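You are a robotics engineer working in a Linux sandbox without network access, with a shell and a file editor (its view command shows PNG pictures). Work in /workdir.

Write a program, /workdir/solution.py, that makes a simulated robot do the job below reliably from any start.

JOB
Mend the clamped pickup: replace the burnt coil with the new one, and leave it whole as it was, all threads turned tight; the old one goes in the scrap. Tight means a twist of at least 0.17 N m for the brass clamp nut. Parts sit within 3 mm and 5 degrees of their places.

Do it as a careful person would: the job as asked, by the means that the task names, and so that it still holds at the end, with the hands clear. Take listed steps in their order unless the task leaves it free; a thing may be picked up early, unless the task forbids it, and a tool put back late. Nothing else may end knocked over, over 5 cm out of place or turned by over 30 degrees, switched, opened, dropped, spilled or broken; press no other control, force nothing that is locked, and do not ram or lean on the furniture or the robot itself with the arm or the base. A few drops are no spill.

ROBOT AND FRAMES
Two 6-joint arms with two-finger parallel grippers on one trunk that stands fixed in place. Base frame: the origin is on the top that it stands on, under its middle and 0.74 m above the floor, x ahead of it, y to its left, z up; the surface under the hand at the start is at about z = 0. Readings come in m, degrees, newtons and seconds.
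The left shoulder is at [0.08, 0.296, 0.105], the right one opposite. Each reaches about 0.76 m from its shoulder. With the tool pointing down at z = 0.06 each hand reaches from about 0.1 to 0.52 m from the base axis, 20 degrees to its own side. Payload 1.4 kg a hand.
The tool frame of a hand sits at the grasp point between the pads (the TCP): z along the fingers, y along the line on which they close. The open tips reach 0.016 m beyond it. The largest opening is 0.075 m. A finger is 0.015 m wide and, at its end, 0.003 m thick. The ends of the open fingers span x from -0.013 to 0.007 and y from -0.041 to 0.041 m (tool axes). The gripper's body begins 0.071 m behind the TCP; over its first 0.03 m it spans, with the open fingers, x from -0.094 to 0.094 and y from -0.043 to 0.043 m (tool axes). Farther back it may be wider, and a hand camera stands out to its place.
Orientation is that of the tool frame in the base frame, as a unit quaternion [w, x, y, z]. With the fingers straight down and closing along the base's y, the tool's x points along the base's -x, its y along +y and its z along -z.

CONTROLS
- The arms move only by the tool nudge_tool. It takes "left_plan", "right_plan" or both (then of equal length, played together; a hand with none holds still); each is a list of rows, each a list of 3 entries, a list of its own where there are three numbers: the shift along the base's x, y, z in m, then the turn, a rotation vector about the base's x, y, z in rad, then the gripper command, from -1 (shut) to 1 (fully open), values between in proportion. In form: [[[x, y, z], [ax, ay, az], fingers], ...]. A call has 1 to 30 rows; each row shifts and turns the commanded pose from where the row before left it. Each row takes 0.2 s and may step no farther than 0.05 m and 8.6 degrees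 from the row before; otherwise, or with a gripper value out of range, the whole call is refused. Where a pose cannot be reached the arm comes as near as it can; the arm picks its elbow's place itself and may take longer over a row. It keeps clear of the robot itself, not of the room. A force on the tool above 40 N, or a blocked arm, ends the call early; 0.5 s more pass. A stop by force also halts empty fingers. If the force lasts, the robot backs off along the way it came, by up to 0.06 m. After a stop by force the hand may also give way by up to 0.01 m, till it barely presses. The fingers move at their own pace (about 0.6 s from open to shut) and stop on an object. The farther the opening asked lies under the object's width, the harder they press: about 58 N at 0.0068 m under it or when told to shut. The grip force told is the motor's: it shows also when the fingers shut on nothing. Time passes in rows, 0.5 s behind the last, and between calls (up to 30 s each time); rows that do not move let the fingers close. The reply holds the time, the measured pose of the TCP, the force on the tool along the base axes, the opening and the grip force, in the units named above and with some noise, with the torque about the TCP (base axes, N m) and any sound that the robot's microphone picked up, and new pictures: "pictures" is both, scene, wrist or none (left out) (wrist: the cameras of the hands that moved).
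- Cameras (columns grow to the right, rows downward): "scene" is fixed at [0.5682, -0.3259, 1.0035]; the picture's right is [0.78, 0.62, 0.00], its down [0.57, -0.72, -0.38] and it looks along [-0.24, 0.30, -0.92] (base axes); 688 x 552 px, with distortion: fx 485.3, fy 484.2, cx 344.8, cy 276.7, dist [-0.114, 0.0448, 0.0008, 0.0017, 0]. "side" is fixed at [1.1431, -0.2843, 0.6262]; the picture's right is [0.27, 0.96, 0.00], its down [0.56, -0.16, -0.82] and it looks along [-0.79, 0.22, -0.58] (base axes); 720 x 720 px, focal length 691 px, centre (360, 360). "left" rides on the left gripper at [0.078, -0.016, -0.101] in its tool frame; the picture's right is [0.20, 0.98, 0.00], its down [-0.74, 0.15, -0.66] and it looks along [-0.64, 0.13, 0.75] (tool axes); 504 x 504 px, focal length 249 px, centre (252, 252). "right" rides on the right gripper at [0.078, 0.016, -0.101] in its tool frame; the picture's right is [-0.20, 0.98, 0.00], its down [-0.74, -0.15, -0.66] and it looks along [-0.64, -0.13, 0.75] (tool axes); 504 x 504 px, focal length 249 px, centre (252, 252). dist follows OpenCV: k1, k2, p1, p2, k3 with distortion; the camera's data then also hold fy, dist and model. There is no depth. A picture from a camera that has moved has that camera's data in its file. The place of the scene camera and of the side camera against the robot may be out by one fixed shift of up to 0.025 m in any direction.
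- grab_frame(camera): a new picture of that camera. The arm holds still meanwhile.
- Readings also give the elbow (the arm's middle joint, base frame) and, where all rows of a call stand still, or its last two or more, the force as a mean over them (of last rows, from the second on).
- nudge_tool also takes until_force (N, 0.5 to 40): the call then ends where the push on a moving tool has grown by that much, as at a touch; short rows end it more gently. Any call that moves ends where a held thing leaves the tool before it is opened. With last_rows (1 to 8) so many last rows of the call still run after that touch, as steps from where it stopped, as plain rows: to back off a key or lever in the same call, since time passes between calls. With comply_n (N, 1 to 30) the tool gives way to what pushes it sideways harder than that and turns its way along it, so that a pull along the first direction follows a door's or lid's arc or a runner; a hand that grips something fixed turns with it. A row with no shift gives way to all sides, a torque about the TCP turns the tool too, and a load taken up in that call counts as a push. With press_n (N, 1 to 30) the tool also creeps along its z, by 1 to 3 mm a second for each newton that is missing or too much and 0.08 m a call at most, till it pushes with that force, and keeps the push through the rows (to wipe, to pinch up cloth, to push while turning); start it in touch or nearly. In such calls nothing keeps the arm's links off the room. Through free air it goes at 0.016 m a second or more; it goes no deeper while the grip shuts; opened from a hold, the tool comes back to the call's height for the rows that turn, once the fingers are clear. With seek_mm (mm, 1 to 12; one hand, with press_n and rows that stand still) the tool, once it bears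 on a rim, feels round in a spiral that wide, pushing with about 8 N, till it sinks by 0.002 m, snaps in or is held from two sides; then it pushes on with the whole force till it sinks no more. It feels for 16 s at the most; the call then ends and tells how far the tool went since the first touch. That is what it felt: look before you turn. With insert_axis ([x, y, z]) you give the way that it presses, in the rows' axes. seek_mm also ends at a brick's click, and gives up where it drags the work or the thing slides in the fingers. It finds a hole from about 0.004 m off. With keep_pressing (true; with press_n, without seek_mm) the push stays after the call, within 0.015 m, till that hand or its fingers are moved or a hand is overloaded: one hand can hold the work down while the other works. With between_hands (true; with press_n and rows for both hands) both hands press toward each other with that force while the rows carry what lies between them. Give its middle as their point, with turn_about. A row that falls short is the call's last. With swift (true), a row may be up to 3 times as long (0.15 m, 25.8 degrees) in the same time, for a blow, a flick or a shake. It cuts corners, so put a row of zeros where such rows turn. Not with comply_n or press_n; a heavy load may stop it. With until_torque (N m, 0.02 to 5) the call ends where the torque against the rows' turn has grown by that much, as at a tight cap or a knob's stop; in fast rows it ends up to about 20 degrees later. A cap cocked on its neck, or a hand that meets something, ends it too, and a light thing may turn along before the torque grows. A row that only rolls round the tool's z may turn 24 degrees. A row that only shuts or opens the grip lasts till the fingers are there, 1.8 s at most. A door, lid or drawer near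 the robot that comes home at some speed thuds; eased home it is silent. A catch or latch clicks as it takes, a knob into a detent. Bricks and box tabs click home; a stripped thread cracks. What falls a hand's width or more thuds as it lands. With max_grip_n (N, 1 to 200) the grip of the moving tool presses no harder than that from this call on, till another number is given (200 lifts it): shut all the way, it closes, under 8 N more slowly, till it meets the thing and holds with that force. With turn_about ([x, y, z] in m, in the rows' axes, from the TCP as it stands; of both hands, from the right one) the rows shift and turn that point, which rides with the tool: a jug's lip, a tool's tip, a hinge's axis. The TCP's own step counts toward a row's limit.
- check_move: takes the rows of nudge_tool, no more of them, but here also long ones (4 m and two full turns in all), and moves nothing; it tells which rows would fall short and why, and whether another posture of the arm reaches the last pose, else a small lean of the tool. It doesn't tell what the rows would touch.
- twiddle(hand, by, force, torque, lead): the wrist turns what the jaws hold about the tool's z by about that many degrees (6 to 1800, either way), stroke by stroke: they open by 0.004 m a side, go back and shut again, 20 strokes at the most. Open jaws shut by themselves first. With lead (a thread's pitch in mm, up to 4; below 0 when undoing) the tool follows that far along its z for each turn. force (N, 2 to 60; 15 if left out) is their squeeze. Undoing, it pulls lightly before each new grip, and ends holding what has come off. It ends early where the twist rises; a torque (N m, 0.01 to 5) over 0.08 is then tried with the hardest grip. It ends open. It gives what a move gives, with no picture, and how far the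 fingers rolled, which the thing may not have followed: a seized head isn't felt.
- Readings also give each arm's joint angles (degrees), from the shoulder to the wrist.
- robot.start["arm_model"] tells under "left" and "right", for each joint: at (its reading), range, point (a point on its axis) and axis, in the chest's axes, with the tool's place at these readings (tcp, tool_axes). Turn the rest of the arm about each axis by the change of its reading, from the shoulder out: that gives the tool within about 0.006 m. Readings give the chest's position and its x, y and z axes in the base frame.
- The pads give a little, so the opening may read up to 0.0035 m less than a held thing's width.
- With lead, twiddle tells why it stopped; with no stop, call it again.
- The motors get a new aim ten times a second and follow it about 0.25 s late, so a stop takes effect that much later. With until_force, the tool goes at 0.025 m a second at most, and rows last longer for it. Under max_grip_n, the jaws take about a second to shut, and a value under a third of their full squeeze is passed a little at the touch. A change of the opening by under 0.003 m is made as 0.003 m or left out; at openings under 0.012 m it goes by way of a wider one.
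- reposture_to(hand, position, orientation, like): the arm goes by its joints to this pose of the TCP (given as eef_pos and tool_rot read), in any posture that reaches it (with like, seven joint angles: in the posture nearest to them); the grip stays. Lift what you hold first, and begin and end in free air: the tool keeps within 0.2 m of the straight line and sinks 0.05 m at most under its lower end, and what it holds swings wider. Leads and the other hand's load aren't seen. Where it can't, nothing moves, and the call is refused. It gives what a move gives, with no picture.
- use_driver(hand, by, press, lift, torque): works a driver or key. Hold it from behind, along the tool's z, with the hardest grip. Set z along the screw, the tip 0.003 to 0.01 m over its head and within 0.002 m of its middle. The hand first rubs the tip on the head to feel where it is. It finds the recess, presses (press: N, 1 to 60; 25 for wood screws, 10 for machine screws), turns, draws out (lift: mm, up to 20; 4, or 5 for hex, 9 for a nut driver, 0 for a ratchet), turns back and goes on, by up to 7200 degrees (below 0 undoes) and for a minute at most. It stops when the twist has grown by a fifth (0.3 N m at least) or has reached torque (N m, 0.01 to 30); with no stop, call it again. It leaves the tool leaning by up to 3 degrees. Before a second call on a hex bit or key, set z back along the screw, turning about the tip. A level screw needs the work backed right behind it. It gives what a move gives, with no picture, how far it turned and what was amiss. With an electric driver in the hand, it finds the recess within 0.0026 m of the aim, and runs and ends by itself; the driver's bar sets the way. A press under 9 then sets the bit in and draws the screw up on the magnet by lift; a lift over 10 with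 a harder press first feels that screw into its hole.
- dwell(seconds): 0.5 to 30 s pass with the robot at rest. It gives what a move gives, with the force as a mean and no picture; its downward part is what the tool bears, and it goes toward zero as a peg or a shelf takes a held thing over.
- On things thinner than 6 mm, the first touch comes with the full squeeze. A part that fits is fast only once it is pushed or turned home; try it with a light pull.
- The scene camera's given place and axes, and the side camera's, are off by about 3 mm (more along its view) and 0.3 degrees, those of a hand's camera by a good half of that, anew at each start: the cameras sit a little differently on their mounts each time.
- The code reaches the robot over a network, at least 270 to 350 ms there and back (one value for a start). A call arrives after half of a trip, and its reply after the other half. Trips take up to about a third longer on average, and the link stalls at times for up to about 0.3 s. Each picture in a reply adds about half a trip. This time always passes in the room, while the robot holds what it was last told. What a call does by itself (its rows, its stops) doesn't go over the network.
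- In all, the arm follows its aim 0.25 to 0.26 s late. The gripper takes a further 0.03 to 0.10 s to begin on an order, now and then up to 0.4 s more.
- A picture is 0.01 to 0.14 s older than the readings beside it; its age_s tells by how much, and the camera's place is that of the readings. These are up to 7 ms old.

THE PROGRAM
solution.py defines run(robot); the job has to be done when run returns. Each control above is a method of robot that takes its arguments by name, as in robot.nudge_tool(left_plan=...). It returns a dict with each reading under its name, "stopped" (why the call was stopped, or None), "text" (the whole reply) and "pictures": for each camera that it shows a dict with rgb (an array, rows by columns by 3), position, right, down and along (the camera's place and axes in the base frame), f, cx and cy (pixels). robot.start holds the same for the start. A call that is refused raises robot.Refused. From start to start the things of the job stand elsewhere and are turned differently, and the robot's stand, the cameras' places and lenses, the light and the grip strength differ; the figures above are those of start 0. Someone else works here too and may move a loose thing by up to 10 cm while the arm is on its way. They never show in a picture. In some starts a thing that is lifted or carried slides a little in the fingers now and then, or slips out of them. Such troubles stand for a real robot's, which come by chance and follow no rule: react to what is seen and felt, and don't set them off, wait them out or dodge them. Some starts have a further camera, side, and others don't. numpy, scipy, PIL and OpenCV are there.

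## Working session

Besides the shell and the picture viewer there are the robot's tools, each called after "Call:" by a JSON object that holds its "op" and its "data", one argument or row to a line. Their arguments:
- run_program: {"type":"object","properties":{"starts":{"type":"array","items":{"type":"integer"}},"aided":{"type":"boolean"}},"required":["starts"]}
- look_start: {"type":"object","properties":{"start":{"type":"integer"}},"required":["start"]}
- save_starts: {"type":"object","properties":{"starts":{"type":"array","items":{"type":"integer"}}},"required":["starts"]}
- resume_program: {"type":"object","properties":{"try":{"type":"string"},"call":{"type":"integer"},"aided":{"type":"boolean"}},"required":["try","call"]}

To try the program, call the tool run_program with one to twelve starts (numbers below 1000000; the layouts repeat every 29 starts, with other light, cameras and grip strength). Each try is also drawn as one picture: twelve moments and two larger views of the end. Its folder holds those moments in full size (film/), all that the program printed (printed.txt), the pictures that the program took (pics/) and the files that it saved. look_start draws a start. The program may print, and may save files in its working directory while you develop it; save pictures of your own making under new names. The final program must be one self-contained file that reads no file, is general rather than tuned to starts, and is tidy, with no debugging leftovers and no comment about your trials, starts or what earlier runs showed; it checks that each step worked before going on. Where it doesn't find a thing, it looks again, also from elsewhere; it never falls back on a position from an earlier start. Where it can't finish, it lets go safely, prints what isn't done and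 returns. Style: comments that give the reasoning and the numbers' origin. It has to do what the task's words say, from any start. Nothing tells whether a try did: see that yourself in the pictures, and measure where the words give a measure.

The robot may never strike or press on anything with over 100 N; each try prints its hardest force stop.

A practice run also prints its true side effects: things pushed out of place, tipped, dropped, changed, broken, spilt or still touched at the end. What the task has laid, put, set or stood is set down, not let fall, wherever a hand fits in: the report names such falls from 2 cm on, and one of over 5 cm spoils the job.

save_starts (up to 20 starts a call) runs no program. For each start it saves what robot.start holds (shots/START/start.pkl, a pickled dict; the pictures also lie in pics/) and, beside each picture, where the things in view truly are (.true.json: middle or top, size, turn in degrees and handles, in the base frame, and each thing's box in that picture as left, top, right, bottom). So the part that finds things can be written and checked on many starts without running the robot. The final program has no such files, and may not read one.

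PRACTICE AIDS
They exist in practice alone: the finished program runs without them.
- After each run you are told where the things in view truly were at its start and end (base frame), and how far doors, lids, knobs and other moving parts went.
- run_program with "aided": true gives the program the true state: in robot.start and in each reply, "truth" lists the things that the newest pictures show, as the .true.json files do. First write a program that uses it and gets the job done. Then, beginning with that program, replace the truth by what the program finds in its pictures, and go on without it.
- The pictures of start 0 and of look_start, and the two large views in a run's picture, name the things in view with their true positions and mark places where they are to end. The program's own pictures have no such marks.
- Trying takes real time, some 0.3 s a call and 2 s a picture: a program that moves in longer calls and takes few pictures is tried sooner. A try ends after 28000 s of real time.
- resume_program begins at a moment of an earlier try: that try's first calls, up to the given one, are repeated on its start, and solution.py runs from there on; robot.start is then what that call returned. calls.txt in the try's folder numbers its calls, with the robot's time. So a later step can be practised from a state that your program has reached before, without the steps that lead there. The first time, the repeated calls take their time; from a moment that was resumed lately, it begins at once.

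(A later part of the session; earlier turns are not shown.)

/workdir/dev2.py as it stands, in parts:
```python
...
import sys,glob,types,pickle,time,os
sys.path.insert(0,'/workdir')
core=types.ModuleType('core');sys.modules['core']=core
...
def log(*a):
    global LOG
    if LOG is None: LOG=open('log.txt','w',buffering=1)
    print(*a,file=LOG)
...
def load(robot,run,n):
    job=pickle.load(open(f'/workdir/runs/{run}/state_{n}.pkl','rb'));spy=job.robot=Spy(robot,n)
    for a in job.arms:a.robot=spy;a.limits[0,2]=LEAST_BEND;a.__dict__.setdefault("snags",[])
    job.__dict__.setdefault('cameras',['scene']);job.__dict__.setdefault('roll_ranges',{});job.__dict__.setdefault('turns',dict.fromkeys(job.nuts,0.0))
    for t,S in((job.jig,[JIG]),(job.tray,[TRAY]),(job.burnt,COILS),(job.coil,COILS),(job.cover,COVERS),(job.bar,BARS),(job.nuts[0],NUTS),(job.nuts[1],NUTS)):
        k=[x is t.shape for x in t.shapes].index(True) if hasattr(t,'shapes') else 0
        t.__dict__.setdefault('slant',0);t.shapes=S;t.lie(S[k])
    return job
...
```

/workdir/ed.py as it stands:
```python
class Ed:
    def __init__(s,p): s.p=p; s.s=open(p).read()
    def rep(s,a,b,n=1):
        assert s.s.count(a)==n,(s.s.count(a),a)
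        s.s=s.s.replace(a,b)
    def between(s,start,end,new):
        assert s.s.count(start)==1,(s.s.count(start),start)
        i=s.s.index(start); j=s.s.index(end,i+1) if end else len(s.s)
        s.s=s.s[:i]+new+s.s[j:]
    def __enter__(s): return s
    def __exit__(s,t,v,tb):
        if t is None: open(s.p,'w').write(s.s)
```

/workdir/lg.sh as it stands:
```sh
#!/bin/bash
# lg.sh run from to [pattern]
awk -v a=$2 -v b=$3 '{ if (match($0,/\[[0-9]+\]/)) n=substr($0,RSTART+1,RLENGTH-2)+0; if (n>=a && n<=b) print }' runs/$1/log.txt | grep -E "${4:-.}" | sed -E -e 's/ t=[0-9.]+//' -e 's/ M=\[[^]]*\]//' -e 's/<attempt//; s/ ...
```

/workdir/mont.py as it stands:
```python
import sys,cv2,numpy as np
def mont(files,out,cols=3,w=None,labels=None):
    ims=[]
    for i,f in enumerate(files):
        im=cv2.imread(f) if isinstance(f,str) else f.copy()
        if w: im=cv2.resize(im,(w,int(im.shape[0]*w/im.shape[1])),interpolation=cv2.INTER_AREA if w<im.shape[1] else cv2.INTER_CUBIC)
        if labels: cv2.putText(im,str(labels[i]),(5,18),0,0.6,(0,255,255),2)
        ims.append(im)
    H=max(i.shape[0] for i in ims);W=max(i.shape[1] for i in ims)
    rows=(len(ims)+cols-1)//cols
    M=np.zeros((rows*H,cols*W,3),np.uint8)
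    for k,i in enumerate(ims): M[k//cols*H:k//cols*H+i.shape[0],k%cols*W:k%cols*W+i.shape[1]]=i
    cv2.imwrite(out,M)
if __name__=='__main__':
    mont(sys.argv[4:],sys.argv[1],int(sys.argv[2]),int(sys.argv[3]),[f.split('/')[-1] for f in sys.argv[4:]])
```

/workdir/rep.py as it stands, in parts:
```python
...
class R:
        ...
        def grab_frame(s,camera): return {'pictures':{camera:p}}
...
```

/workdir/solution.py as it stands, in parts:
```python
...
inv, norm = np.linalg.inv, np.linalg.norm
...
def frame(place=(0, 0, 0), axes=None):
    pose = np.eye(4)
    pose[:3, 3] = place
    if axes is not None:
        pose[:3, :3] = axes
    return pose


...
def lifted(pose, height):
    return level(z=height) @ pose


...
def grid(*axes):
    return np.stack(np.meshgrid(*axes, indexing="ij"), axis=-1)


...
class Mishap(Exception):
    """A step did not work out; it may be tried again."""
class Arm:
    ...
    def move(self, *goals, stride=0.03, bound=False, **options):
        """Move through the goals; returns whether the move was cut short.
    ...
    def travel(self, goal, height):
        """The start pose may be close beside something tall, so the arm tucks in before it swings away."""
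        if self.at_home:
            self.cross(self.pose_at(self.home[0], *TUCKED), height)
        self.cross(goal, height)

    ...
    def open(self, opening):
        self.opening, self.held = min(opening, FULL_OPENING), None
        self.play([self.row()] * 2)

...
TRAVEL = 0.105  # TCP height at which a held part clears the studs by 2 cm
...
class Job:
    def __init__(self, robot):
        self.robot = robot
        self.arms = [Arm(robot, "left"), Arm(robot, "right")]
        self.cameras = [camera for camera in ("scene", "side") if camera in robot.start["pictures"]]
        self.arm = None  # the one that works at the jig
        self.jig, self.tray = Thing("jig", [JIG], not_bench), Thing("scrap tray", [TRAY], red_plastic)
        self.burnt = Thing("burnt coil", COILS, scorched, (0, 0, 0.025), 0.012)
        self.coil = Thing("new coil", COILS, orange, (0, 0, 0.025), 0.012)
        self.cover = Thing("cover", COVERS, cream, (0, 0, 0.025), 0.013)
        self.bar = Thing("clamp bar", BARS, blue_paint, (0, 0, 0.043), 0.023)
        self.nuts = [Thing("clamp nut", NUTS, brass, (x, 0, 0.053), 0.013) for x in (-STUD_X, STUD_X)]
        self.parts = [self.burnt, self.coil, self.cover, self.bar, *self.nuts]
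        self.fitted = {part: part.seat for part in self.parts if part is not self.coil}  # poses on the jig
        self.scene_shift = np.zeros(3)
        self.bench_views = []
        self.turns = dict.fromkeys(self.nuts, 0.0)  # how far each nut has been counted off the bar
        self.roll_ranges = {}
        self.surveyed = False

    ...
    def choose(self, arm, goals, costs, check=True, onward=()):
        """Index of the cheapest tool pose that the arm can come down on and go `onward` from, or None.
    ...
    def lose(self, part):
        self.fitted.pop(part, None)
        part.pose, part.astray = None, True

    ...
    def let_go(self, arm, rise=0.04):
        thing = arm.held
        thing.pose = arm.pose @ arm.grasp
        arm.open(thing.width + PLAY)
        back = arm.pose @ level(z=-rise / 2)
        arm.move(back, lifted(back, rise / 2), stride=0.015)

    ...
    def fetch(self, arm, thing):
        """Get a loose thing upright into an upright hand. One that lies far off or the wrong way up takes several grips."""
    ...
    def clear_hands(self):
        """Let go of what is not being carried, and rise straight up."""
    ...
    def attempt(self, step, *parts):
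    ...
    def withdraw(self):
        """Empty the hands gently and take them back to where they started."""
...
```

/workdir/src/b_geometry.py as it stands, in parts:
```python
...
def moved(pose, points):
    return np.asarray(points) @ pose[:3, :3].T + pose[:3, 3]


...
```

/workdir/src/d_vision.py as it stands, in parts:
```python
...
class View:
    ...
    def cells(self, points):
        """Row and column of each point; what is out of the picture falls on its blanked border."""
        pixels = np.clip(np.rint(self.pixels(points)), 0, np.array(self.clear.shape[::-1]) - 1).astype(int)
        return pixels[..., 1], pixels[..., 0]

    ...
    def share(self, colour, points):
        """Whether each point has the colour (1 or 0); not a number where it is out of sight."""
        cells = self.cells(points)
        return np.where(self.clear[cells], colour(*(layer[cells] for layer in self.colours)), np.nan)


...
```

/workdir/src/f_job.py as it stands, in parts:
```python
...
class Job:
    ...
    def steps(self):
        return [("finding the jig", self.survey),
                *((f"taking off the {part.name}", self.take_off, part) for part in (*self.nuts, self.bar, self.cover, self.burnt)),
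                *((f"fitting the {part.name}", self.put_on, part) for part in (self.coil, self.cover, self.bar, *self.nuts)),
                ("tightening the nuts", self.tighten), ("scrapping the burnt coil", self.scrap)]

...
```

```bash
cd /workdir && grep "=== state" runs/036_start203/log.txt runs/036_start204/log.txt | head -30; cat > stub_awkward.py <<'E'
import sys;sys.path.insert(0,'/workdir')
from dev2 import *
import json
def run(robot):
    """Practice only: leave parts close to the mast and the base, and fetch them again."""
    s=os.getcwd().split('start')[-1];run,n,targets=json.load(open('/workdir/awk.json'))[s]
    job=load(robot,run,n);arm=job.arm
    def truth(part):
        key={'clamp nut':'nut','clamp bar':'bar'}.get(part.name,part.name)
        return [np.round(np.array(t['centre'])*1000).astype(int).tolist() for t in job.robot.truth if key in t['name']]
    for name,x,y in targets:
        part=job.nuts[0] if name=='nut' else getattr(job,name);n0=job.robot.n
        try:
            job.attempt(lambda:arm.held or job.fetch(arm,part))
            o=grid(np.arange(0,360,30),np.arange(0,41,10),np.arange(0,360,30)).reshape(-1,3)
            goals=[frame((x,y,0.006+0.5*part.length*np.sin(np.radians(s))),Rotation.from_euler('ZYZ',[b,s,r],degrees=True).as_matrix())@inv(arm.grasp) for b,s,r in o]
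            k=job.choose(arm,goals,o[:,1]/20)
            if k is None: print(name,x,y,'cannot place');continue
            arm.travel(lifted(goals[k],0.03),TRAVEL);arm.move(goals[k],stride=0.01);job.let_go(arm);job.clear_hands()
            job.robot.grab_frame(camera=arm.side);lay=truth(part);job.lose(part);log('=== LEFT',name,lay);n0=job.robot.n
            first=[1]
            def step():
                if first: first.pop();raise Mishap('practice')
                job.fetch(arm,part)
            job.attempt(step);job.robot.grab_frame(camera=arm.side);print(name,n0,'lay',lay,'held',truth(part),'calls',job.robot.n-n0)
        except Exception as e:
            import traceback;log(traceback.format_exc());print(name,n0,x,y,'FAILED',repr(e));break
    job.withdraw()
E
cp stub_awkward.py solution.py
```

```text
runs/036_start203/log.txt:=== state 45 0 finding the jig
runs/036_start203/log.txt:=== state 137 1 taking off the clamp nut
runs/036_start203/log.txt:=== state 325 2 taking off the clamp nut
runs/036_start203/log.txt:=== state 359 3 taking off the clamp bar
runs/036_start203/log.txt:=== state 379 4 taking off the cover
runs/036_start203/log.txt:=== state 396 5 taking off the burnt coil
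runs/036_start203/log.txt:=== state 450 6 fitting the new coil
runs/036_start203/log.txt:=== state 499 7 fitting the cover
runs/036_start203/log.txt:=== state 532 8 fitting the clamp bar
runs/036_start203/log.txt:=== state 621 9 fitting the clamp nut
runs/036_start203/log.txt:=== state 833 10 fitting the clamp nut
runs/036_start203/log.txt:=== state 964 11 tightening the nuts
runs/036_start204/log.txt:=== state 22 0 finding the jig
runs/036_start204/log.txt:=== state 119 1 taking off the clamp nut
runs/036_start204/log.txt:=== state 213 2 taking off the clamp nut
runs/036_start204/log.txt:=== state 230 3 taking off the clamp bar
runs/036_start204/log.txt:=== state 247 4 taking off the cover
runs/036_start204/log.txt:=== state 264 5 taking off the burnt coil
runs/036_start204/log.txt:=== state 324 6 fitting the new coil
runs/036_start204/log.txt:=== state 368 7 fitting the cover
runs/036_start204/log.txt:=== state 391 8 fitting the clamp bar
runs/036_start204/log.txt:=== state 477 9 fitting the clamp nut
runs/036_start204/log.txt:=== state 620 10 fitting the clamp nut
runs/036_start204/log.txt:=== state 794 11 tightening the nuts
runs/036_start204/log.txt:=== state 818 12 scrapping the burnt coil
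```

```bash
cd /workdir && grep -h "see jig" runs/036_start204/log.txt | sed -n '8p'; grep -h "see jig" runs/036_start203/log.txt | sed -n '18p'; echo '{"204":["036_start204",119,[["nut",0.081,-0.063],["nut",0.07,-0.05],["nut",0.10,0.0],["nut",0.14,-0.23],["nut",0.16,-0.28],["nut",0.10,-0.19],["nut",0.06,-0.11]]]}' > awk.json
```

```text
   [22] see jig 0.93 at [207.4  52.7  -0.4] yaw 129.9 tilt 0.8
   [101] see jig 0.99 at [ 118.9 -136.1   -1.1] yaw 136.3 tilt 0.1
```

Call:
{"op": "resume_program", "data": {
  "try": "036_start204",
  "call": 119,
  "aided": true
}}

```text
start 204: the program ran to its end; ended at 637 s after 142 calls; force stops 0; side effects: none; picture: runs/044_start204/film.png
truly, at the start (base frame, m): potting jig middle [0.194, 0.048, 0.033], turned -51.0 degrees; magnet plate middle [0.194, 0.048, 0.028], turned -51.0 degrees; new coil middle [0.391, -0.051, 0.013], turned 60.0 degrees; cream pickup cover middle [0.194, 0.048, 0.034], turned -51.0 degrees; blue clamp bar middle [0.194, 0.048, 0.048], turned -51.0 degrees; brass clamp nut middle [0.155, 0.096, 0.059], turned -51.0 degrees; brass clamp nut middle [0.234, 0.0, 0.059], turned -51.0 degrees; scrap top [0.788, 0.058, 0.004], turned 19.0 degrees; pickup leaflet middle [0.367, 0.343, 0.133], turned -1.0 degrees; coil board middle [0.53, -0.005, 0.005], turned 0.0 degrees; scrap tray middle [0.788, 0.058, 0.013], turned 19.0 degrees
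truly, at the end (base frame, m): potting jig middle [0.194, 0.048, 0.033], turned -51.0 degrees; magnet plate middle [0.194, 0.048, 0.028], turned -51.0 degrees; new coil middle [0.391, -0.051, 0.013], turned 60.0 degrees; cream pickup cover middle [0.194, 0.048, 0.034], turned -51.0 degrees; blue clamp bar middle [0.194, 0.049, 0.048], turned -51.0 degrees; brass clamp nut middle [0.155, 0.097, 0.059], turned -51.0 degrees; brass clamp nut middle [0.056, -0.05, 0.006], turned 114.0 degrees; scrap top [0.788, 0.058, 0.004], turned 19.0 degrees; pickup leaflet middle [0.367, 0.343, 0.133], turned -1.0 degrees; coil board middle [0.53, -0.005, 0.005], turned 0.0 degrees; scrap tray middle [0.788, 0.058, 0.013], turned 19.0 degrees
Trying again: practice.
nut 137 lay [[155, 97, 59], [68, -63, 6]] held [[155, 97, 59], [68, -66, 19]] calls 21
Trying again: practice.
Trying again: the clamp nut is not where it was.
Trying again: the right arm cannot reach where it has to go.
Trying again: the clamp nut is not where it was.
Trying again: the clamp nut is not where it was.
Trying again: the clamp nut is not where it was.
Trying again: the clamp nut is not where it was.
nut 165 0.07 -0.05 FAILED Mishap('the clamp nut is not where it was')
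```

```bash
cd /workdir && W=170 ./lg.sh 044_start204 160 300 | grep -v "check " | head -70; ls runs/044_start204/dbg | tail -22 | tr '\n' ' '; cat src/d_vision.py
```

```text
[160] cross<travel l p=[ 67.7 -44.2 67. ] F=[-0.4, -1.5, 0.5] w=0.0239 j7=44.4 el=81.4
[161] run<<module><_run_code l p=[ 68.3 -44.8 34.2] F=[0.2, -0.9, 0.3] w=0.0239 j7=44.6 el=86.0
[162] open<let_go l p=[ 68.3 -44.8 34.2] F=[-0.7, 1.5, 0.6] w=0.0468 j7=44.7 el=86.0
[163] let_go<<module> l p=[ 74.1 -47.7 71.8] F=[-0.1, -1.9, -0.6] w=0.0468 j7=44.1 el=79.1
[164] clear_hands<<module> l p=[ 74. -42.4 109.4] F=[-0.7, -0.1, -1.0] w=0.0468 j7=44.0 el=73.8
=== LEFT nut [[155, 97, 59], [56, -50, 6]]
 MISHAP practice
[167] cross<travel<overlook l p=[192.9 59. 130.6] F=[0.9, -3.1, 0.6] w=0.0468 j7=10.0 el=90.1
 [168] see jig 0.91 at [207.2 51.1 -0.4] yaw 129.6 tilt 0.0
 [168] see clamp nut 1.09 at [ 69.7 -47. 2.8] yaw 180.0 tilt 3.7
[169] cross<go_home<make_way l p=[237.6 262.2 200.2] F=[2.6, -0.3, 1.0] w=0.0468 j7=0.0 el=108.1
[170] cross<go_home<make_way l p=[384.6 220. 130.6] F=[-3.1, 0.9, -1.7] w=0.0468 j7=11.6 el=74.1
[173] cross<travel<clasp r p=[ 237.5 -298.5 200.5] F=[0.5, 0.9, 2.2] w=0.046 j7=0.3 el=108.1
[174] cross<travel<clasp r p=[ 73.8 -48.4 75.1] F=[0.3, -0.8, 1.3] w=0.046 j7=62.1 el=115.2
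 [175] see clamp nut 0.00 at [ 69.7 -47. 2.8] yaw 180.0 tilt 3.7
 MISHAP the clamp nut is not where it was
[176] clear_hands<recover r p=[ 74.4 -47.9 102.2] F=[0.2, 1.0, -0.9] w=0.046 j7=62.1 el=110.5
[177] cross<go_home<make_way r p=[ 234.1 -297.7 204.1] F=[1.2, 0.2, 1.4] w=0.046 j7=0.3 el=107.0
[178] cross<go_home<make_way r p=[ 398.8 -296.9 131.3] F=[-3.2, 0.0, -2.1] w=0.046 j7=0.5 el=72.9
[180] cross<travel<overlook l p=[234.5 263.2 201.6] F=[0.8, 0.6, 0.7] w=0.0468 j7=-0.4 el=107.5
[181] cross<travel<overlook l p=[193.9 57.6 127.2] F=[-0.8, 3.1, -0.8] w=0.0468 j7=10.0 el=90.5
 [182] see jig 0.90 at [206.7 51.3 -0.8] yaw 129.6 tilt 0.0
 [182] see clamp nut 1.09 at [ 69.5 -46.1 2.9] yaw -180.0 tilt 2.6
[183] cross<go_home<make_way l p=[230.6 258.8 202.1] F=[0.6, 0.5, -0.5] w=0.0468 j7=1.3 el=107.6
[184] cross<go_home<make_way l p=[388.9 222.1 129.8] F=[-3.2, 0.2, -2.5] w=0.0468 j7=11.3 el=73.2
[187] cross<travel<clasp r p=[ 235.8 -300. 200.5] F=[2.2, 0.9, 1.9] w=0.046 j7=-0.5 el=107.9
[188] cross<travel<clasp r p=[ 75.3 -47.6 73.7] F=[-0.3, 0.0, 1.8] w=0.046 j7=62.5 el=116.2
 [189] see clamp nut 0.73 at [159.3 92.7 42.7] yaw -179.9 tilt 8.8
 MISHAP the right arm cannot reach where it has to go
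[191] clear_hands<recover r p=[ 75.1 -47.4 102.5] F=[0.5, 0.4, -1.1] w=0.046 j7=62.8 el=111.4
[192] cross<go_home<make_way r p=[ 236.9 -298.2 203.7] F=[0.5, 0.5, 1.7] w=0.046 j7=0.2 el=106.9
[193] cross<go_home<make_way r p=[ 397.2 -297. 130.2] F=[-3.2, 0.4, -0.9] w=0.046 j7=0.4 el=73.9
[196] cross<travel<clasp l p=[234.1 262.2 202. ] F=[1.1, 0.7, 0.6] w=0.0468 j7=0.3 el=107.3
[197] cross<travel<clasp l p=[143.9 104.8 111.2] F=[-0.3, 1.6, 0.5] w=0.0468 j7=29.4 el=117.1
 [198] see clamp nut 0.94 at [ 68.7 -43.1 6.4] yaw -179.9 tilt 3.2
[200] cross<travel<clasp l p=[ 68.3 -40.5 81.2] F=[-1.2, 0.2, 0.2] w=0.0468 j7=71.8 el=91.2
 [201] see clamp nut 0.99 at [ 68.8 -48.2 4.4] yaw 179.8 tilt 4.2
[203] settle<clasp<take l p=[ 65.4 -45. 53.5] F=[-1.0, 2.2, 0.4] w=0.0468 j7=70.8 el=92.9
[204] settle<clasp<take l p=[ 66.9 -45.6 50.6] F=[-1.5, -0.1, 0.8] w=0.0468 j7=70.0 el=92.7
 [205] see clamp nut 0.00 at [ 68.8 -48.2 4.4] yaw 179.8 tilt 4.2
 MISHAP the clamp nut is not where it was
[206] clear_hands<recover l p=[ 67.9 -45.6 108.8] F=[0.1, -0.2, -1.4] w=0.0468 j7=69.7 el=83.6
[208] cross<travel<overlook l p=[193.9 56.4 129.6] F=[1.7, -2.2, 0.8] w=0.0468 j7=9.7 el=89.5
 [209] see jig 0.88 at [207.9 51.4 -0.4] yaw 129.7 tilt 0.1
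 [209] see clamp nut 1.09 at [ 70.3 -46.9 2.5] yaw 180.0 tilt 4.2
[210] cross<go_home<make_way l p=[232.3 262.1 199.3] F=[0.9, 0.6, 0.6] w=0.0468 j7=0.7 el=108.7
[211] cross<go_home<make_way l p=[389.2 222.4 133.1] F=[-3.6, 0.1, -3.3] w=0.0468 j7=11.1 el=72.2
[214] cross<travel<clasp r p=[ 236.8 -299.2 201.5] F=[1.0, 0.1, 0.2] w=0.046 j7=0.1 el=107.5
[215] cross<travel<clasp r p=[ 74.6 -46.3 73.6] F=[0.2, 0.1, 1.2] w=0.046 j7=61.8 el=114.5
 [216] see clamp nut 0.00 at [ 70.3 -46.9 2.5] yaw 180.0 tilt 4.2
 MISHAP the clamp nut is not where it was
[217] clear_hands<recover r p=[ 74.4 -45.8 103.2] F=[-0.6, -0.4, -1.7] w=0.046 j7=61.9 el=109.5
[218] cross<go_home<make_way r p=[ 234.9 -298.2 202.6] F=[0.4, -0.4, -1.4] w=0.046 j7=0.2 el=107.4
[219] cross<go_home<make_way r p=[ 399.6 -299.5 131.3] F=[-3.7, 0.4, -1.5] w=0.046 j7=0.2 el=73.2
[221] cross<travel<overlook l p=[230.9 259.8 200.6] F=[0.8, -0.2, 0.6] w=0.0468 j7=1.3 el=108.2
[222] cross<travel<overlook l p=[196.8 59.1 127.9] F=[-1.0, 2.1, -1.6] w=0.0468 j7=9.4 el=90.3
 [223] see jig 0.88 at [206.9 51.3 -0.6] yaw 129.8 tilt 0.1
 [223] see clamp nut 1.07 at [ 69.3 -46.5 2.5] yaw -180.0 tilt 3.8
[224] cross<go_home<make_way l p=[232.9 264.5 199.7] F=[0.8, -0.1, 1.4] w=0.0468 j7=-0.5 el=108.2
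[225] cross<go_home<make_way l p=[386.8 218.8 132.2] F=[-3.3, 1.1, -1.2] w=0.0468 j7=11.9 el=72.7
[228] cross<travel<clasp r p=[ 237.8 -297.7 201.4] F=[1.3, -0.1, 1.8] w=0.046 j7=0.3 el=107.5
[229] cross<travel<clasp r p=[ 72.4 -48.2 73.2] F=[0.3, -0.3, 0.4] w=0.046 j7=62.0 el=115.8
 [230] see clamp nut SIDE 0.37 at [164.1 90. 22.3] yaw -115.4 tilt 14.6
 MISHAP the clamp nut is not where it was
[231] clear_hands<recover r p=[ 72.6 -47.4 103. ] F=[0.5, -0.4, -1.3] w=0.046 j7=62.0 el=110.6
[232] cross<go_home<make_way r p=[ 236.1 -298. 201.8] F=[1.1, -0.1, 2.3] w=0.046 j7=0.6 el=107.3
[233] cross<go_home<make_way r p=[ 397.7 -296.8 132.2] F=[-1.5, -0.2, -1.8] w=0.046 j7=0.5 el=73.7
[235] cross<travel<overlook l p=[234.2 262.5 200.6] F=[0.7, 1.1, 2.1] w=0.0468 j7=0.0 el=108.0
[236] cross<travel<overlook l p=[194. 58.7 125.7] F=[-1.9, 1.0, -1.4] w=0.0468 j7=9.7 el=91.1
 [237] see jig 0.87 at [206.1 50.8 -0.7] yaw 129.6 tilt 0.1
0157_held_clampnut.jpg 0168_see_clampnut.jpg 0168_see_jig.jpg 0175_see_clampnut.jpg 0182_see_clampnut.jpg 0182_see_jig.jpg 0189_see_clampnut.jpg 0198_see_clampnut.jpg 0201_see_clampnut.jpg 0205_see_clampnut.jpg 0209_see_clampnut.jpg 0209_see_jig.jpg 0216_see_clampnut.jpg 0223_see_clampnut.jpg 0223_see_jig.jpg 0230_see_clampnut.jpg 0237_see_clampnut.jpg 0237_see_jig.jpg 0244_see_clampnut.jpg 0251_see_clampnut.jpg 0251_see_jig.jpg 0258_see_clampnut.jpg # ---------------------------------------------------------------- seeing

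EDGE_DIRECTIONS = 12
STRONG_EDGE = 12.0  # grey levels a pixel; the grain and the mat's mottle stay under about 8


def camera_pose(picture):
    left, _, right = np.linalg.svd(np.array([picture["right"], picture["down"], picture["along"]], float).T)
    return frame(picture["position"], left @ right)


class View:
    """A picture with the pose that its camera is believed to have had."""

    def __init__(self, picture, pose):
        self.image, self.pose = picture["rgb"].astype(np.float32), pose
        self.focal = np.array([picture["f"], picture.get("fy", picture["f"])])
        self.centre = np.array([picture["cx"], picture["cy"]]) - 0.5
        self.distortion = picture.get("dist")
        self.clear = np.pad(np.ones(np.array(self.image.shape[:2]) - 6, np.uint8), 3)

    def pixels(self, points):
        local = moved(inv(self.pose), points)
        flat = np.clip(local[..., :2] / np.maximum(local[..., 2:], 1e-3), -1.5, 1.5)
        if self.distortion is not None:
            k1, k2, p1, p2, k3 = self.distortion
            x, y = flat[..., :1], flat[..., 1:]
            r = x * x + y * y
            skew = [2 * p1 * x * y + p2 * (r + 2 * x * x), p1 * (r + 2 * y * y) + 2 * p2 * x * y]
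            flat = flat * (1 + r * (k1 + r * (k2 + r * k3))) + np.concatenate(skew, axis=-1)
        return flat * self.focal + self.centre

    def cells(self, points):
        """Row and column of each point; what is out of the picture falls on its blanked border."""
        pixels = np.clip(np.rint(self.pixels(points)), 0, np.array(self.clear.shape[::-1]) - 1).astype(int)
        return pixels[..., 1], pixels[..., 0]

    def blank(self, polygon):
        corners = np.rint(self.pixels(polygon)).astype(np.int32)
        cv2.fillPoly(self.clear, [corners], 0)
        cv2.polylines(self.clear, [corners], True, 0, 7)

    def trace(self, pose, points, directions):
        """Pixels of edge points, with the edges' unit normals there."""
        pixels = self.pixels(moved(pose, points))
        along = self.pixels(moved(pose, points + 1e-4 * directions)) - pixels
        return pixels, along[:, ::-1] * [-1, 1] / (norm(along, axis=1, keepdims=True) + 1e-12)

    def nearest_edges(self, pixels, normals, reach):
        """Distance along each normal to the likeliest edge within `reach` pixels, and its strength."""
        offsets = steps(reach + 1, 0.5)
        line = pixels[:, None] + offsets[:, None] * normals[:, None]
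        profile = 0
        for side in (-1, 0, 1):
            places = (line + side * (normals[:, ::-1] * [1, -1])[:, None]).astype(np.float32)
            profile += cv2.remap(self.image, places, None, cv2.INTER_CUBIC, borderMode=cv2.BORDER_REPLICATE) / 3
        slope = norm(profile[:, 2:] - profile[:, :-2], axis=2)
        before, here, after, offsets = slope[:, :-2], slope[:, 1:-1], slope[:, 2:], offsets[2:-2]
        merit = (here >= before) * (here > after) * np.minimum(here, 80) ** 0.7 * np.exp(-(offsets / reach) ** 2)
        best = np.arange(len(pixels)), merit.argmax(axis=1)
        bend = np.minimum(before[best] - 2 * here[best] + after[best], -1e-6)
        found = merit[best] > 0
        return (offsets[best[1]] + 0.25 * (before[best] - after[best]) / bend) * found, here[best] * found

    @cached_property
    def edge_maps(self):
        """For each direction, how surely an edge with that normal passes near each pixel."""
        smooth = cv2.GaussianBlur(self.image, (0, 0), 1)
        right, down = cv2.Sobel(smooth, -1, 1, 0) / 8, cv2.Sobel(smooth, -1, 0, 1) / 8
        angles = np.arange(EDGE_DIRECTIONS, dtype=np.float32) * np.pi / EDGE_DIRECTIONS
        maps = np.array([norm(right * np.cos(angle) + down * np.sin(angle), axis=2) for angle in angles])
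        maps = np.clip((maps - 2) / 10, 0, 1) * (maps / (maps.max(axis=0) + 1e-6)) ** 8
        maps = np.array([cv2.GaussianBlur(cv2.dilate(one, np.ones((3, 3))), (0, 0), 1.5) for one in maps])
        return np.where(self.clear, maps, 0.25)

    @cached_property
    def colours(self):
        """Log of red and of blue over green, and the brightness, each against the green mat's."""
        image = cv2.GaussianBlur(self.image, (0, 0), 0.8) + 4
        red, blue = np.log(image[..., 0] / image[..., 1]), np.log(image[..., 2] / image[..., 1])
        light = image.max(axis=2)
        # Colour casts run from blue to yellow, so they leave the sum of the two nearly alone.
        mat = (red + blue < -0.11) & (abs(red - blue) < 0.22) & (red < -0.02) & (light > 50)
        if mat.sum() < 2000:
            return red + 0.11, blue + 0.09, light / 130
        return red - np.median(red[mat]), blue - np.median(blue[mat]), light / np.median(light[mat])

    def share(self, colour, points):
        """Whether each point has the colour (1 or 0); not a number where it is out of sight."""
        cells = self.cells(points)
        return np.where(self.clear[cells], colour(*(layer[cells] for layer in self.colours)), np.nan)


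def likely_poses(view, shape, guess, doubt, others=(), count=4):
    """Try a grid of poses within two standard deviations and keep those with most edges in place."""
    pixel = norm(guess[:3, 3] - view.pose[:3, 3]) / view.focal[0]
    step = max(3 * pixel, doubt[:2].min() / 9)
    shifts = grid(*map(steps, 2 * doubt[:3], (step, step, 2 * step))).reshape(-1, 3) @ guess[:3, :3].T
    turns = grid(*map(steps, 2 * doubt[3:], np.radians((7, 5, 3.5)))).reshape(-1, 3)
    points, directions = outline_of(shape, guess, view.pose[:3, 3], others)
    found = []
    for turn in turns if len(points) else ():
        pose = guess @ frame(axes=rotation(turn))
        few = slice(None, None, 1 + len(points) // 100)
        _, normals = view.trace(pose, points[few], directions[few])
        bins = np.rint(np.arctan2(normals[:, 1], normals[:, 0]) / np.pi * EDGE_DIRECTIONS).astype(int)
        rows, columns = view.cells(moved(pose, points[few]) + shifts[:, None])
        merit = view.edge_maps[bins % EDGE_DIRECTIONS, rows, columns].mean(axis=1)
        found.append((merit.max(), frame(shifts[merit.argmax()]) @ pose))
    return [pose for _, pose in sorted(found, key=lambda pair: -pair[0])[:count]]


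def fit(view, shape, start, guess, doubt, others=(), reaches=(6, 4, 3, 2, 1.5, 1.5)):
    """Pull a shape's edges onto the picture's; returns the pose and the share of edges that match."""
    pose = start
    for reach in reaches:
        points, directions = outline_of(shape, pose, view.pose[:3, 3], others)
        seen = view.clear[view.cells(moved(pose, points))] > 0
        if seen.sum() < max(15, 0.25 * len(points)):
            return pose, 0.0
        points = points[seen]
        pixels, normals = view.trace(pose, points, directions[seen])
        gaps, strength = view.nearest_edges(pixels, normals, reach)
        slopes = np.stack([np.sum((view.pixels(moved(pose @ twist(1e-5 * axis), points)) - pixels) * normals, axis=1)
                           for axis in np.eye(6)], axis=1) / 1e-5
        strayed, change = untwist(inv(guess) @ pose), np.zeros(6)
        for _ in range(6):
            weights = np.clip((strength - 8) / 30, 0, 1) / (1 + ((gaps - slopes @ change) / (0.3 * reach)) ** 2) ** 2
            change = np.linalg.solve(slopes.T * weights @ slopes + np.diag(doubt ** -2.0),
                                     slopes.T @ (weights * gaps) - strayed / doubt ** 2)
        pose = pose @ twist(change)
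    return pose, np.mean((abs(gaps - slopes @ change) < 1) & (strength > STRONG_EDGE))


def locate(view, shape, guess, doubt, others=()):
    starts = [guess] + likely_poses(view, shape, guess, doubt, others)
    return max((fit(view, shape, start, guess, doubt, others) for start in starts), key=lambda pair: pair[1])


def colour_match(view, thing, pose):
    """How much more of the thing's colour shows just inside its top rim than just outside."""
    block = thing.shape[0]
    inside, outside = (view.share(thing.colour, moved(pose, block.points + UP * block.top + gap * block.normals))
                       for gap in (-0.003, 0.005))
    return max(0, np.nansum(inside - outside)) / max(10, np.isfinite(inside - outside).sum())


def is_phantom(view, thing, pose, blocks):
    """Whether a fit lacks the thing's colour, or the blocks' edges that it should hide show through it."""
    top = grid(steps(thing.length / 2 - 0.003, 0.002), steps(thing.width / 2 - 0.003, 0.002), thing.height)
    coloured = view.share(thing.colour, moved(pose, top))
    if np.nansum(coloured) <= 0.2 * np.isfinite(coloured).sum():  # glare may leave no more than a fifth
        return True
    eye = view.pose[:3, 3]
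    points, directions = outline_of(blocks, np.eye(4), eye)
    behind = np.any([block.hides(eye, points, -0.002) for block in placed(thing.shape, pose)], axis=0)
    behind &= view.clear[view.cells(points)] > 0
    if behind.sum() < 20:
        return False
    gaps, strength = view.nearest_edges(*view.trace(np.eye(4), points[behind], directions[behind]), 2)
    return np.mean((abs(gaps) < 1) & (strength > STRONG_EDGE)) > 0.5


def patches(view, thing, low, high, count, floor=0.0):
    """Level poses between two corners where a patch of the thing's size and colour lies at height `floor`."""
    cell, ring = 0.004, 0.014
    points = grid(np.arange(low[0], high[0], cell), np.arange(low[1], high[1], cell), floor + thing.height)[:, :, 0]
    foreign = np.nan_to_num(view.share(not_bench, points), nan=0.5).astype(np.float32)
    own = np.nan_to_num(view.share(thing.colour, points), nan=0.2).astype(np.float32)
    window = grid(*[steps(thing.length / 2 + 2 * ring, cell)] * 2, 0)[:, :, 0]
    yaws, merits = np.arange(0, 1 if thing.round else 180, 7.5), []
    for yaw in yaws:
        outside = (abs(moved(level(yaw=-yaw), window))[..., :2] - [thing.length / 2, thing.width / 2]).max(axis=2)
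        box, border = outside < 0, (outside > cell) & (outside < cell + ring)
        merits.append(cv2.filter2D(0.6 * own + 0.4 * foreign, -1, box / box.sum())
                      - cv2.filter2D(0.4 * own + 0.3 * foreign, -1, border / border.sum()))
    best, merit, found = np.argmax(merits, axis=0), np.max(merits, axis=0), []
    for _ in range(count):
        index = np.unravel_index(merit.argmax(), merit.shape)
        found.append((level(*points[index][:2], floor, yaws[best[index]]), merit[index]))
        merit[norm(points - points[index], axis=2) < 0.6 * thing.length] = -1
    return found
```

```bash
cd /workdir && D=runs/044_start204/dbg; python3 mont.py v1.png 3 520 $D/0168_see_clampnut.jpg $D/0175_see_clampnut.jpg $D/0189_see_clampnut.jpg $D/0201_see_clampnut.jpg $D/0205_see_clampnut.jpg $D/0216_see_clampnut.jpg
```

```text
(no output)
```

View /workdir/v1.png

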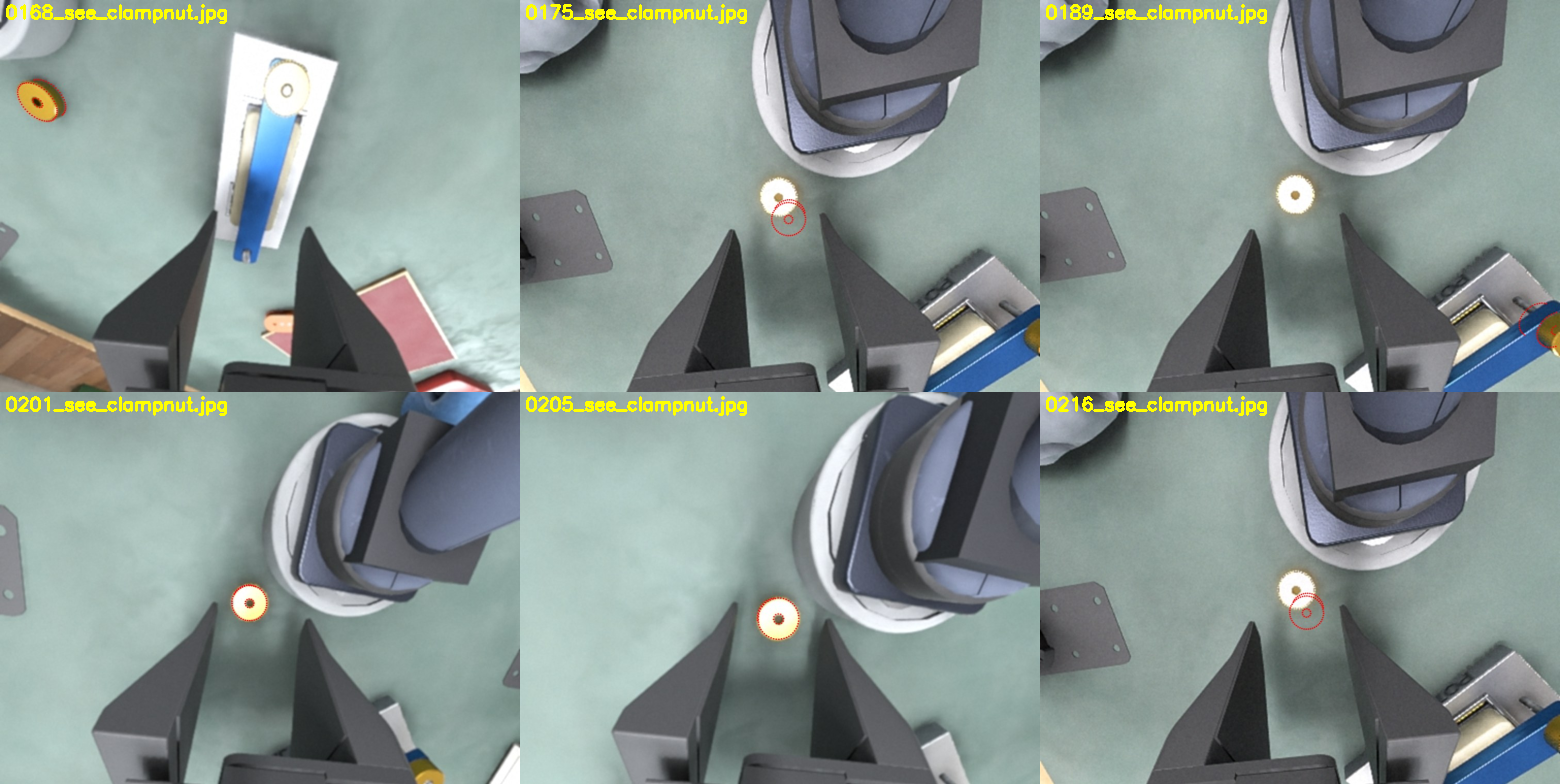

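```bash
cd /workdir && python3 - <<'E'
import cv2,numpy as np,glob
for f in ['runs/042_start211/pics/632_right.png']+[sorted(glob.glob(f'runs/042_start{s}/pics/*_scene.png'))[3] for s in range(210,220)]+[sorted(glob.glob(f'runs/042_start{s}/pics/*t.png'))[3] for s in range(210,220)]:
    im=cv2.imread(f)[...,::-1];m=np.median(im,axis=2)
    print(f[5:],im.reshape(-1,3).max(0),np.percentile(im.reshape(-1,3),99.9,axis=0),'%.3f'%(m>245).mean())
im=cv2.imread('runs/042_start211/pics/632_right.png')[...,::-1];print(im[214,244:278:3])
E
```

```text
042_start211/pics/632_right.png [255 255 255] [255. 253. 245.] 0.004
042_start210/pics/259_scene.png [255 255 255] [255. 255. 255.] 0.022
042_start211/pics/246_scene.png [255 249 255] [236. 236. 235.] 0.000
042_start212/pics/1166_scene.png [255 255 255] [255. 255. 255.] 0.024
042_start213/pics/241_scene.png [255 255 255] [255. 255. 255.] 0.082
042_start214/pics/248_scene.png [255 255 249] [255. 249. 244.] 0.006
042_start215/pics/246_scene.png [255 255 255] [255. 255. 255.] 0.025
042_start216/pics/242_scene.png [255 255 255] [250. 250. 253.] 0.014
042_start217/pics/257_scene.png [254 237 235] [237. 233. 230.] 0.000
042_start218/pics/257_scene.png [253 243 255] [230. 234. 239.] 0.000
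042_start219/pics/1209_scene.png [255 255 255] [251. 245. 235.] 0.001
042_start210/pics/010_right.png [255 255 255] [255. 252. 251.] 0.018
042_start211/pics/010_right.png [255 255 255] [255. 255. 255.] 0.022
042_start212/pics/010_left.png [255 255 255] [249. 244. 250.] 0.001
042_start213/pics/010_left.png [255 255 255] [255. 255. 255.] 0.050
042_start214/pics/010_right.png [255 255 255] [255. 255. 255.] 0.029
042_start215/pics/010_left.png [255 255 255] [255. 255. 255.] 0.017
042_start216/pics/010_left.png [255 255 255] [255. 255. 255.] 0.049
042_start217/pics/010_left.png [255 255 255] [255. 255. 255.] 0.037
042_start218/pics/010_right.png [255 255 255] [255. 255. 255.] 0.028
042_start219/pics/010_left.png [255 255 255] [255. 255. 255.] 0.054
[[226 205 157]
 [255 255 225]
 [255 255 231]
 [250 246 227]
 [ 89  70  47]
 [112  91  62]
 [105  85  56]
 [255 254 240]
 [254 251 243]
 [254 252 246]
 [255 252 241]
 [207 188 137]]
```

```bash
cd /workdir && python3 - <<'E'
from ed import Ed
with Ed('src/d_vision.py') as e:
    e.rep('''    top = grid(steps(thing.length / 2 - 0.003, 0.002), steps(thing.width / 2 - 0.003, 0.002), thing.height)
    coloured = view.share(thing.colour, moved(pose, top))
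    if np.nansum(coloured) <= 0.2 * np.isfinite(coloured).sum():  # glare may leave no more than a fifth
        return True
''','''    top = moved(pose, grid(steps(thing.length / 2 - 0.003, 0.002), steps(thing.width / 2 - 0.003, 0.002), thing.height))
    washed_out = np.median(view.image[view.cells(top)], axis=-1) > GLARE  # these could be of any colour
    coloured = np.maximum(view.share(thing.colour, top), washed_out)
    if np.nansum(coloured) <= 0.2 * np.isfinite(coloured).sum():
        return True
''')
    e.rep('''stay under about 8
''','''stay under about 8
GLARE = 225  # the cameras' white lies between 235 and 255
''')
E
echo '{"204":["036_start204",119,[["nut",0.07,-0.05],["nut",0.10,0.0],["nut",0.14,-0.23],["nut",0.16,-0.28],["nut",0.10,-0.19],["nut",0.06,-0.11]]]}' > awk.json
```

```text
(no output)
```

Call:
{"op": "resume_program", "data": {
  "try": "036_start204",
  "call": 119,
  "aided": true
}}

```text
start 204: the program ran to its end; ended at 789 s after 271 calls; force stops 0; side effects: none; picture: runs/045_start204/film.png
truly, at the start (base frame, m): potting jig middle [0.194, 0.048, 0.033], turned -51.0 degrees; magnet plate middle [0.194, 0.048, 0.028], turned -51.0 degrees; new coil middle [0.391, -0.051, 0.013], turned 60.0 degrees; cream pickup cover middle [0.194, 0.048, 0.034], turned -51.0 degrees; blue clamp bar middle [0.194, 0.048, 0.048], turned -51.0 degrees; brass clamp nut middle [0.155, 0.096, 0.059], turned -51.0 degrees; brass clamp nut middle [0.234, 0.0, 0.059], turned -51.0 degrees; scrap top [0.788, 0.058, 0.004], turned 19.0 degrees; pickup leaflet middle [0.367, 0.343, 0.133], turned -1.0 degrees; coil board middle [0.53, -0.005, 0.005], turned 0.0 degrees; scrap tray middle [0.788, 0.058, 0.013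], turned 19.0 degrees
truly, at the end (base frame, m): potting jig middle [0.194, 0.048, 0.033], turned -51.0 degrees; magnet plate middle [0.194, 0.048, 0.028], turned -51.0 degrees; new coil middle [0.391, -0.051, 0.013], turned 60.0 degrees; cream pickup cover middle [0.194, 0.048, 0.034], turned -51.0 degrees; blue clamp bar middle [0.194, 0.049, 0.048], turned -51.0 degrees; brass clamp nut middle [0.155, 0.097, 0.059], turned -51.0 degrees; brass clamp nut middle [0.116, -0.219, 0.006], turned -10.0 degrees; scrap top [0.788, 0.058, 0.004], turned 19.0 degrees; pickup leaflet middle [0.367, 0.343, 0.133], turned -1.0 degrees; coil board middle [0.53, -0.005, 0.005], turned 0.0 degrees; scrap tray middle [0.788, 0.058, 0.013], turned 19.0 degrees
Trying again: practice.
nut 140 lay [[155, 97, 59], [60, -51, 6]] held [[155, 97, 59], [181, -78, 20]] calls 45
Trying again: practice.
nut 192 lay [[155, 97, 59], [89, 0, 6]] held [[155, 97, 59], [89, 0, 20]] calls 15
Trying again: practice.
Trying again: the clamp nut is not where it was.
Trying again: the clamp nut is not where it was.
Trying again: the clamp nut is not where it was.
Trying again: the clamp nut is not where it was.
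Trying again: the fingers missed the clamp nut.
Trying again: the right hand cannot get at the clamp nut.
nut 214 0.14 -0.23 FAILED Mishap('the clamp nut is out of reach')
```

```bash
cd /workdir && W=170 ./lg.sh 045_start204 208 330 | grep -v "check \|go_home" | head -70; D=runs/045_start204/dbg; ls $D | grep nut | tail -16 | tr '\n' ' '; python3 mont.py v1.png 4 400 $(ls $D/02[1-9]*see_clampnut.jpg | head -12)
```

```text
[209] cross<travel l p=[ 136.7 -218.2 64.5] F=[-1.8, 4.6, 0.1] w=0.0226 j7=71.4 el=33.8
[210] run<<module><_run_code l p=[ 136.2 -218.7 29.9] F=[3.1, -5.7, 0.5] w=0.0226 j7=71.5 el=44.3
[211] open<let_go l p=[ 137.1 -224. 32.8] F=[2.1, -5.4, 1.8] w=0.0463 j7=71.7 el=44.5
[212] let_go<<module> l p=[ 141.9 -213. 67.5] F=[-0.2, 1.3, -2.1] w=0.0465 j7=70.6 el=38.1
[213] clear_hands<<module> l p=[ 140.1 -198.7 108.8] F=[1.1, -4.2, 0.4] w=0.0465 j7=70.2 el=35.5
=== LEFT nut [[155, 97, 59], [127, -229, 6]]
 MISHAP practice
[216] cross<travel<overlook l p=[196.3 55.2 129.2] F=[1.5, -3.1, 1.6] w=0.0465 j7=9.8 el=89.6
 [217] see jig 0.89 at [207.9 51.5 -0.6] yaw 129.8 tilt 0.0
 [217] see clamp nut SIDE 0.37 at [ 142.9 -187.7 12.7] yaw 89.4 tilt 10.7
[219] cross<travel<overlook l p=[198.3 63.8 125.4] F=[1.3, -1.2, 0.8] w=0.0465 j7=-71.0 el=99.4
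 [220] see jig 0.80 at [206.2 50.9 -0.1] yaw 129.7 tilt 0.2
 [220] see clamp nut SIDE 0.72 at [196.3 86.4 37.5] yaw 128.0 tilt 21.3
[223] cross<travel<clasp l p=[193.8 94.9 117.6] F=[-0.2, 0.1, 0.6] w=0.0343 j7=-7.6 el=99.4
 [224] see clamp nut SIDE 0.67 at [148.2 99.2 22.5] yaw 42.1 tilt 8.0
[227] cross<travel<clasp l p=[135.8 113.2 118.7] F=[0.5, -1.6, 0.8] w=0.0343 j7=-43.0 el=123.3
 [228] see clamp nut SIDE 0.66 at [147.2 97.8 23.1] yaw 42.2 tilt 15.4
[231] drag_clear<clasp<take l p=[135.7 112.4 92.6] F=[-0.4, 0.5, -0.8] w=0.0 j7=-55.1 el=119.8
[232] settle<drag_clear<clasp l p=[135. 114.4 66.8] F=[-0.4, 1.3, 0.6] w=0.0 j7=-55.4 el=124.7
[233] drag_clear<clasp<take l p=[107. 108.3 47.8] F=[1.4, 1.4, -1.0] w=0.0 j7=-48.8 el=127.6
[234] drag_clear<clasp<take l p=[106.8 106.8 96. ] F=[1.3, 0.9, -1.4] w=0.0 j7=-48.7 el=118.4
[235] open<drag_clear<clasp l p=[105.5 106.7 95.9] F=[1.8, -0.1, -1.1] w=0.0341 j7=-48.6 el=118.4
 [236] see clamp nut SIDE 0.34 at [154.3 104.7 40.1] yaw 128.1 tilt 5.6
 MISHAP the clamp nut is not where it was
[238] cross<travel<overlook l p=[195.1 57.4 129.6] F=[-0.4, -1.0, 1.3] w=0.0341 j7=9.8 el=90.2
 [239] see jig 0.91 at [207.6 51.3 -0.6] yaw 129.9 tilt 0.0
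 [239] see clamp nut SIDE 0.65 at [172.3 107.7 21.8] yaw 149.7 tilt 5.7
[242] cross<travel<clasp l p=[154.9 116.7 129.1] F=[0.6, -1.0, 0.9] w=0.0341 j7=29.5 el=121.7
 [243] see clamp nut 0.29 at [169.5 85.8 23.6] yaw -179.9 tilt 19.3
 MISHAP the clamp nut is not where it was
[245] cross<travel<overlook l p=[197.4 57. 126.8] F=[-1.9, 2.9, -1.8] w=0.0341 j7=10.4 el=91.0
 [246] see jig 0.90 at [207.1 51.3 -0.6] yaw 129.9 tilt 0.1
 [246] see clamp nut SIDE 0.37 at [ 142.8 -187.7 12.4] yaw 90.1 tilt 10.5
[248] cross<travel<overlook l p=[197.3 59.9 125.9] F=[-0.2, -0.5, 0.5] w=0.0341 j7=-70.4 el=98.1
 [249] see jig 0.84 at [206.1 51.1 -0.1] yaw 129.6 tilt 0.2
 [249] see clamp nut SIDE 0.79 at [204.5 86.7 54.3] yaw 127.7 tilt 19.8
[252] cross<travel<clasp l p=[201.2 94.1 134. ] F=[-1.6, 0.9, -0.1] w=0.0341 j7=-8.1 el=93.7
 [253] see clamp nut SIDE 0.67 at [165.2 103.7 21.3] yaw -141.5 tilt 8.0
[255] cross<travel<clasp l p=[161.5 108.3 139.9] F=[2.1, -0.9, 0.0] w=0.0341 j7=70.5 el=116.6
 [256] see clamp nut SIDE 0.75 at [165.7 106.6 21.4] yaw -139.8 tilt 9.5
[258] cross<travel<clasp l p=[158.8 123.6 124.4] F=[1.3, 0.0, 2.3] w=0.0341 j7=-97.5 el=130.3
 [259] see clamp nut SIDE 0.10 at [125.7 46.6 3. ] yaw -97.5 tilt 0.0
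 MISHAP the clamp nut is not where it was
[261] cross<travel<overlook l p=[195. 56. 128.6] F=[-1.1, 2.9, -1.8] w=0.0341 j7=9.1 el=90.7
 [262] see jig 0.91 at [206.8 50.9 -0.6] yaw 129.6 tilt 0.2
 [262] see clamp nut SIDE 0.38 at [ 140.8 -187.7 12. ] yaw 90.0 tilt 10.4
[264] cross<travel<overlook l p=[199. 61. 124.5] F=[1.7, -2.8, 1.1] w=0.0341 j7=-70.2 el=98.8
 [265] see jig 0.85 at [206. 50.9 -0.3] yaw 129.6 tilt 0.3
 [265] see clamp nut SIDE 0.67 at [196.5 85.9 37.1] yaw 128.5 tilt 21.2
[268] cross<travel<clasp l p=[192.7 94.7 119. ] F=[-0.5, -0.5, 1.2] w=0.0341 j7=-7.2 el=98.9
 [269] see clamp nut SIDE 0.65 at [191.2 115. 26.9] yaw 130.9 tilt 5.4
[271] drag_clear<clasp<take l p=[179. 118.3 98.9] F=[0.7, -0.3, -0.5] w=0.0 j7=3.3 el=111.3
[272] settle<drag_clear<clasp l p=[180.6 120. 75.5] F=[0.1, 0.5, -0.1] w=0.0 j7=3.4 el=115.6
[273] drag_clear<clasp<take l p=[194.4 144.6 55.5] F=[1.1, -3.1, 0.7] w=0.0 j7=-2.1 el=121.4
[274] drag_clear<clasp<take l p=[194.7 143.9 104.5] F=[0.0, -0.2, -2.2] w=0.0 j7=-2.2 el=112.2
[275] open<drag_clear<clasp l p=[195.3 144.4 104.8] F=[-0.7, 1.2, -1.1] w=0.0341 j7=-2.3 el=112.0
 [276] see clamp nut SIDE 0.57 at [160.7 121.3 60.7] yaw 90.0 tilt 4.0
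 MISHAP the clamp nut is not where it was
[278] cross<travel<overlook l p=[196.5 57.9 128.8] F=[-1.2, 2.8, -2.1] w=0.0341 j7=9.4 el=90.2
 [279] see jig 0.89 at [206.5 51. -0.6] yaw 129.7 tilt 0.1
 [279] see clamp nut SIDE 0.47 at [170. 107.4 40. ] yaw 147.4 tilt 7.0
[281] cross<travel<overlook l p=[196.3 61.1 125.7] F=[0.6, -2.4, 0.7] w=0.0341 j7=-70.3 el=98.5
 [282] see jig 0.84 at [206. 50.6 -0.1] yaw 129.5 tilt 0.3
 [282] see clamp nut SIDE 0.57 at [195.1 85.5 39.6] yaw 133.4 tilt 23.7
[284] cross<travel<overlook l p=[196.2 52.3 127.3] F=[0.5, 0.2, -0.4] w=0.0341 j7=92.3 el=101.2
 [285] see jig 0.87 at [207.4 51.7 -0.3] yaw 129.8 tilt 0.2
 [285] see clamp nut 0.16 at [185.7 132.3 2.9] yaw -180.0 tilt 0.9
[301] cross<travel<clasp r p=[ 234.5 -298.7 201.3] F=[0.3, -1.0, 0.1] w=0.0463 j7=0.2 el=108.0
[302] cross<travel<clasp r p=[ 140.1 -232.9 70.7] F=[0.1, -0.2, 1.7] w=0.0463 j7=23.5 el=135.5
 [303] see clamp nut 1.09 at [ 126.2 -229.4 -1.7] yaw -0.0 tilt 4.3
0256_see_clampnut.jpg 0259_see_clampnut.jpg 0262_see_clampnut.jpg 0265_see_clampnut.jpg 0269_see_clampnut.jpg 0276_see_clampnut.jpg 0279_see_clampnut.jpg 0282_see_clampnut.jpg 0285_see_clampnut.jpg 0303_see_clampnut.jpg 0312_see_clampnut.jpg 0317_see_clampnut.jpg 0330_see_clampnut.jpg 0339_see_clampnut.jpg 0342_see_clampnut.jpg 0345_see_clampnut.jpg 
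```

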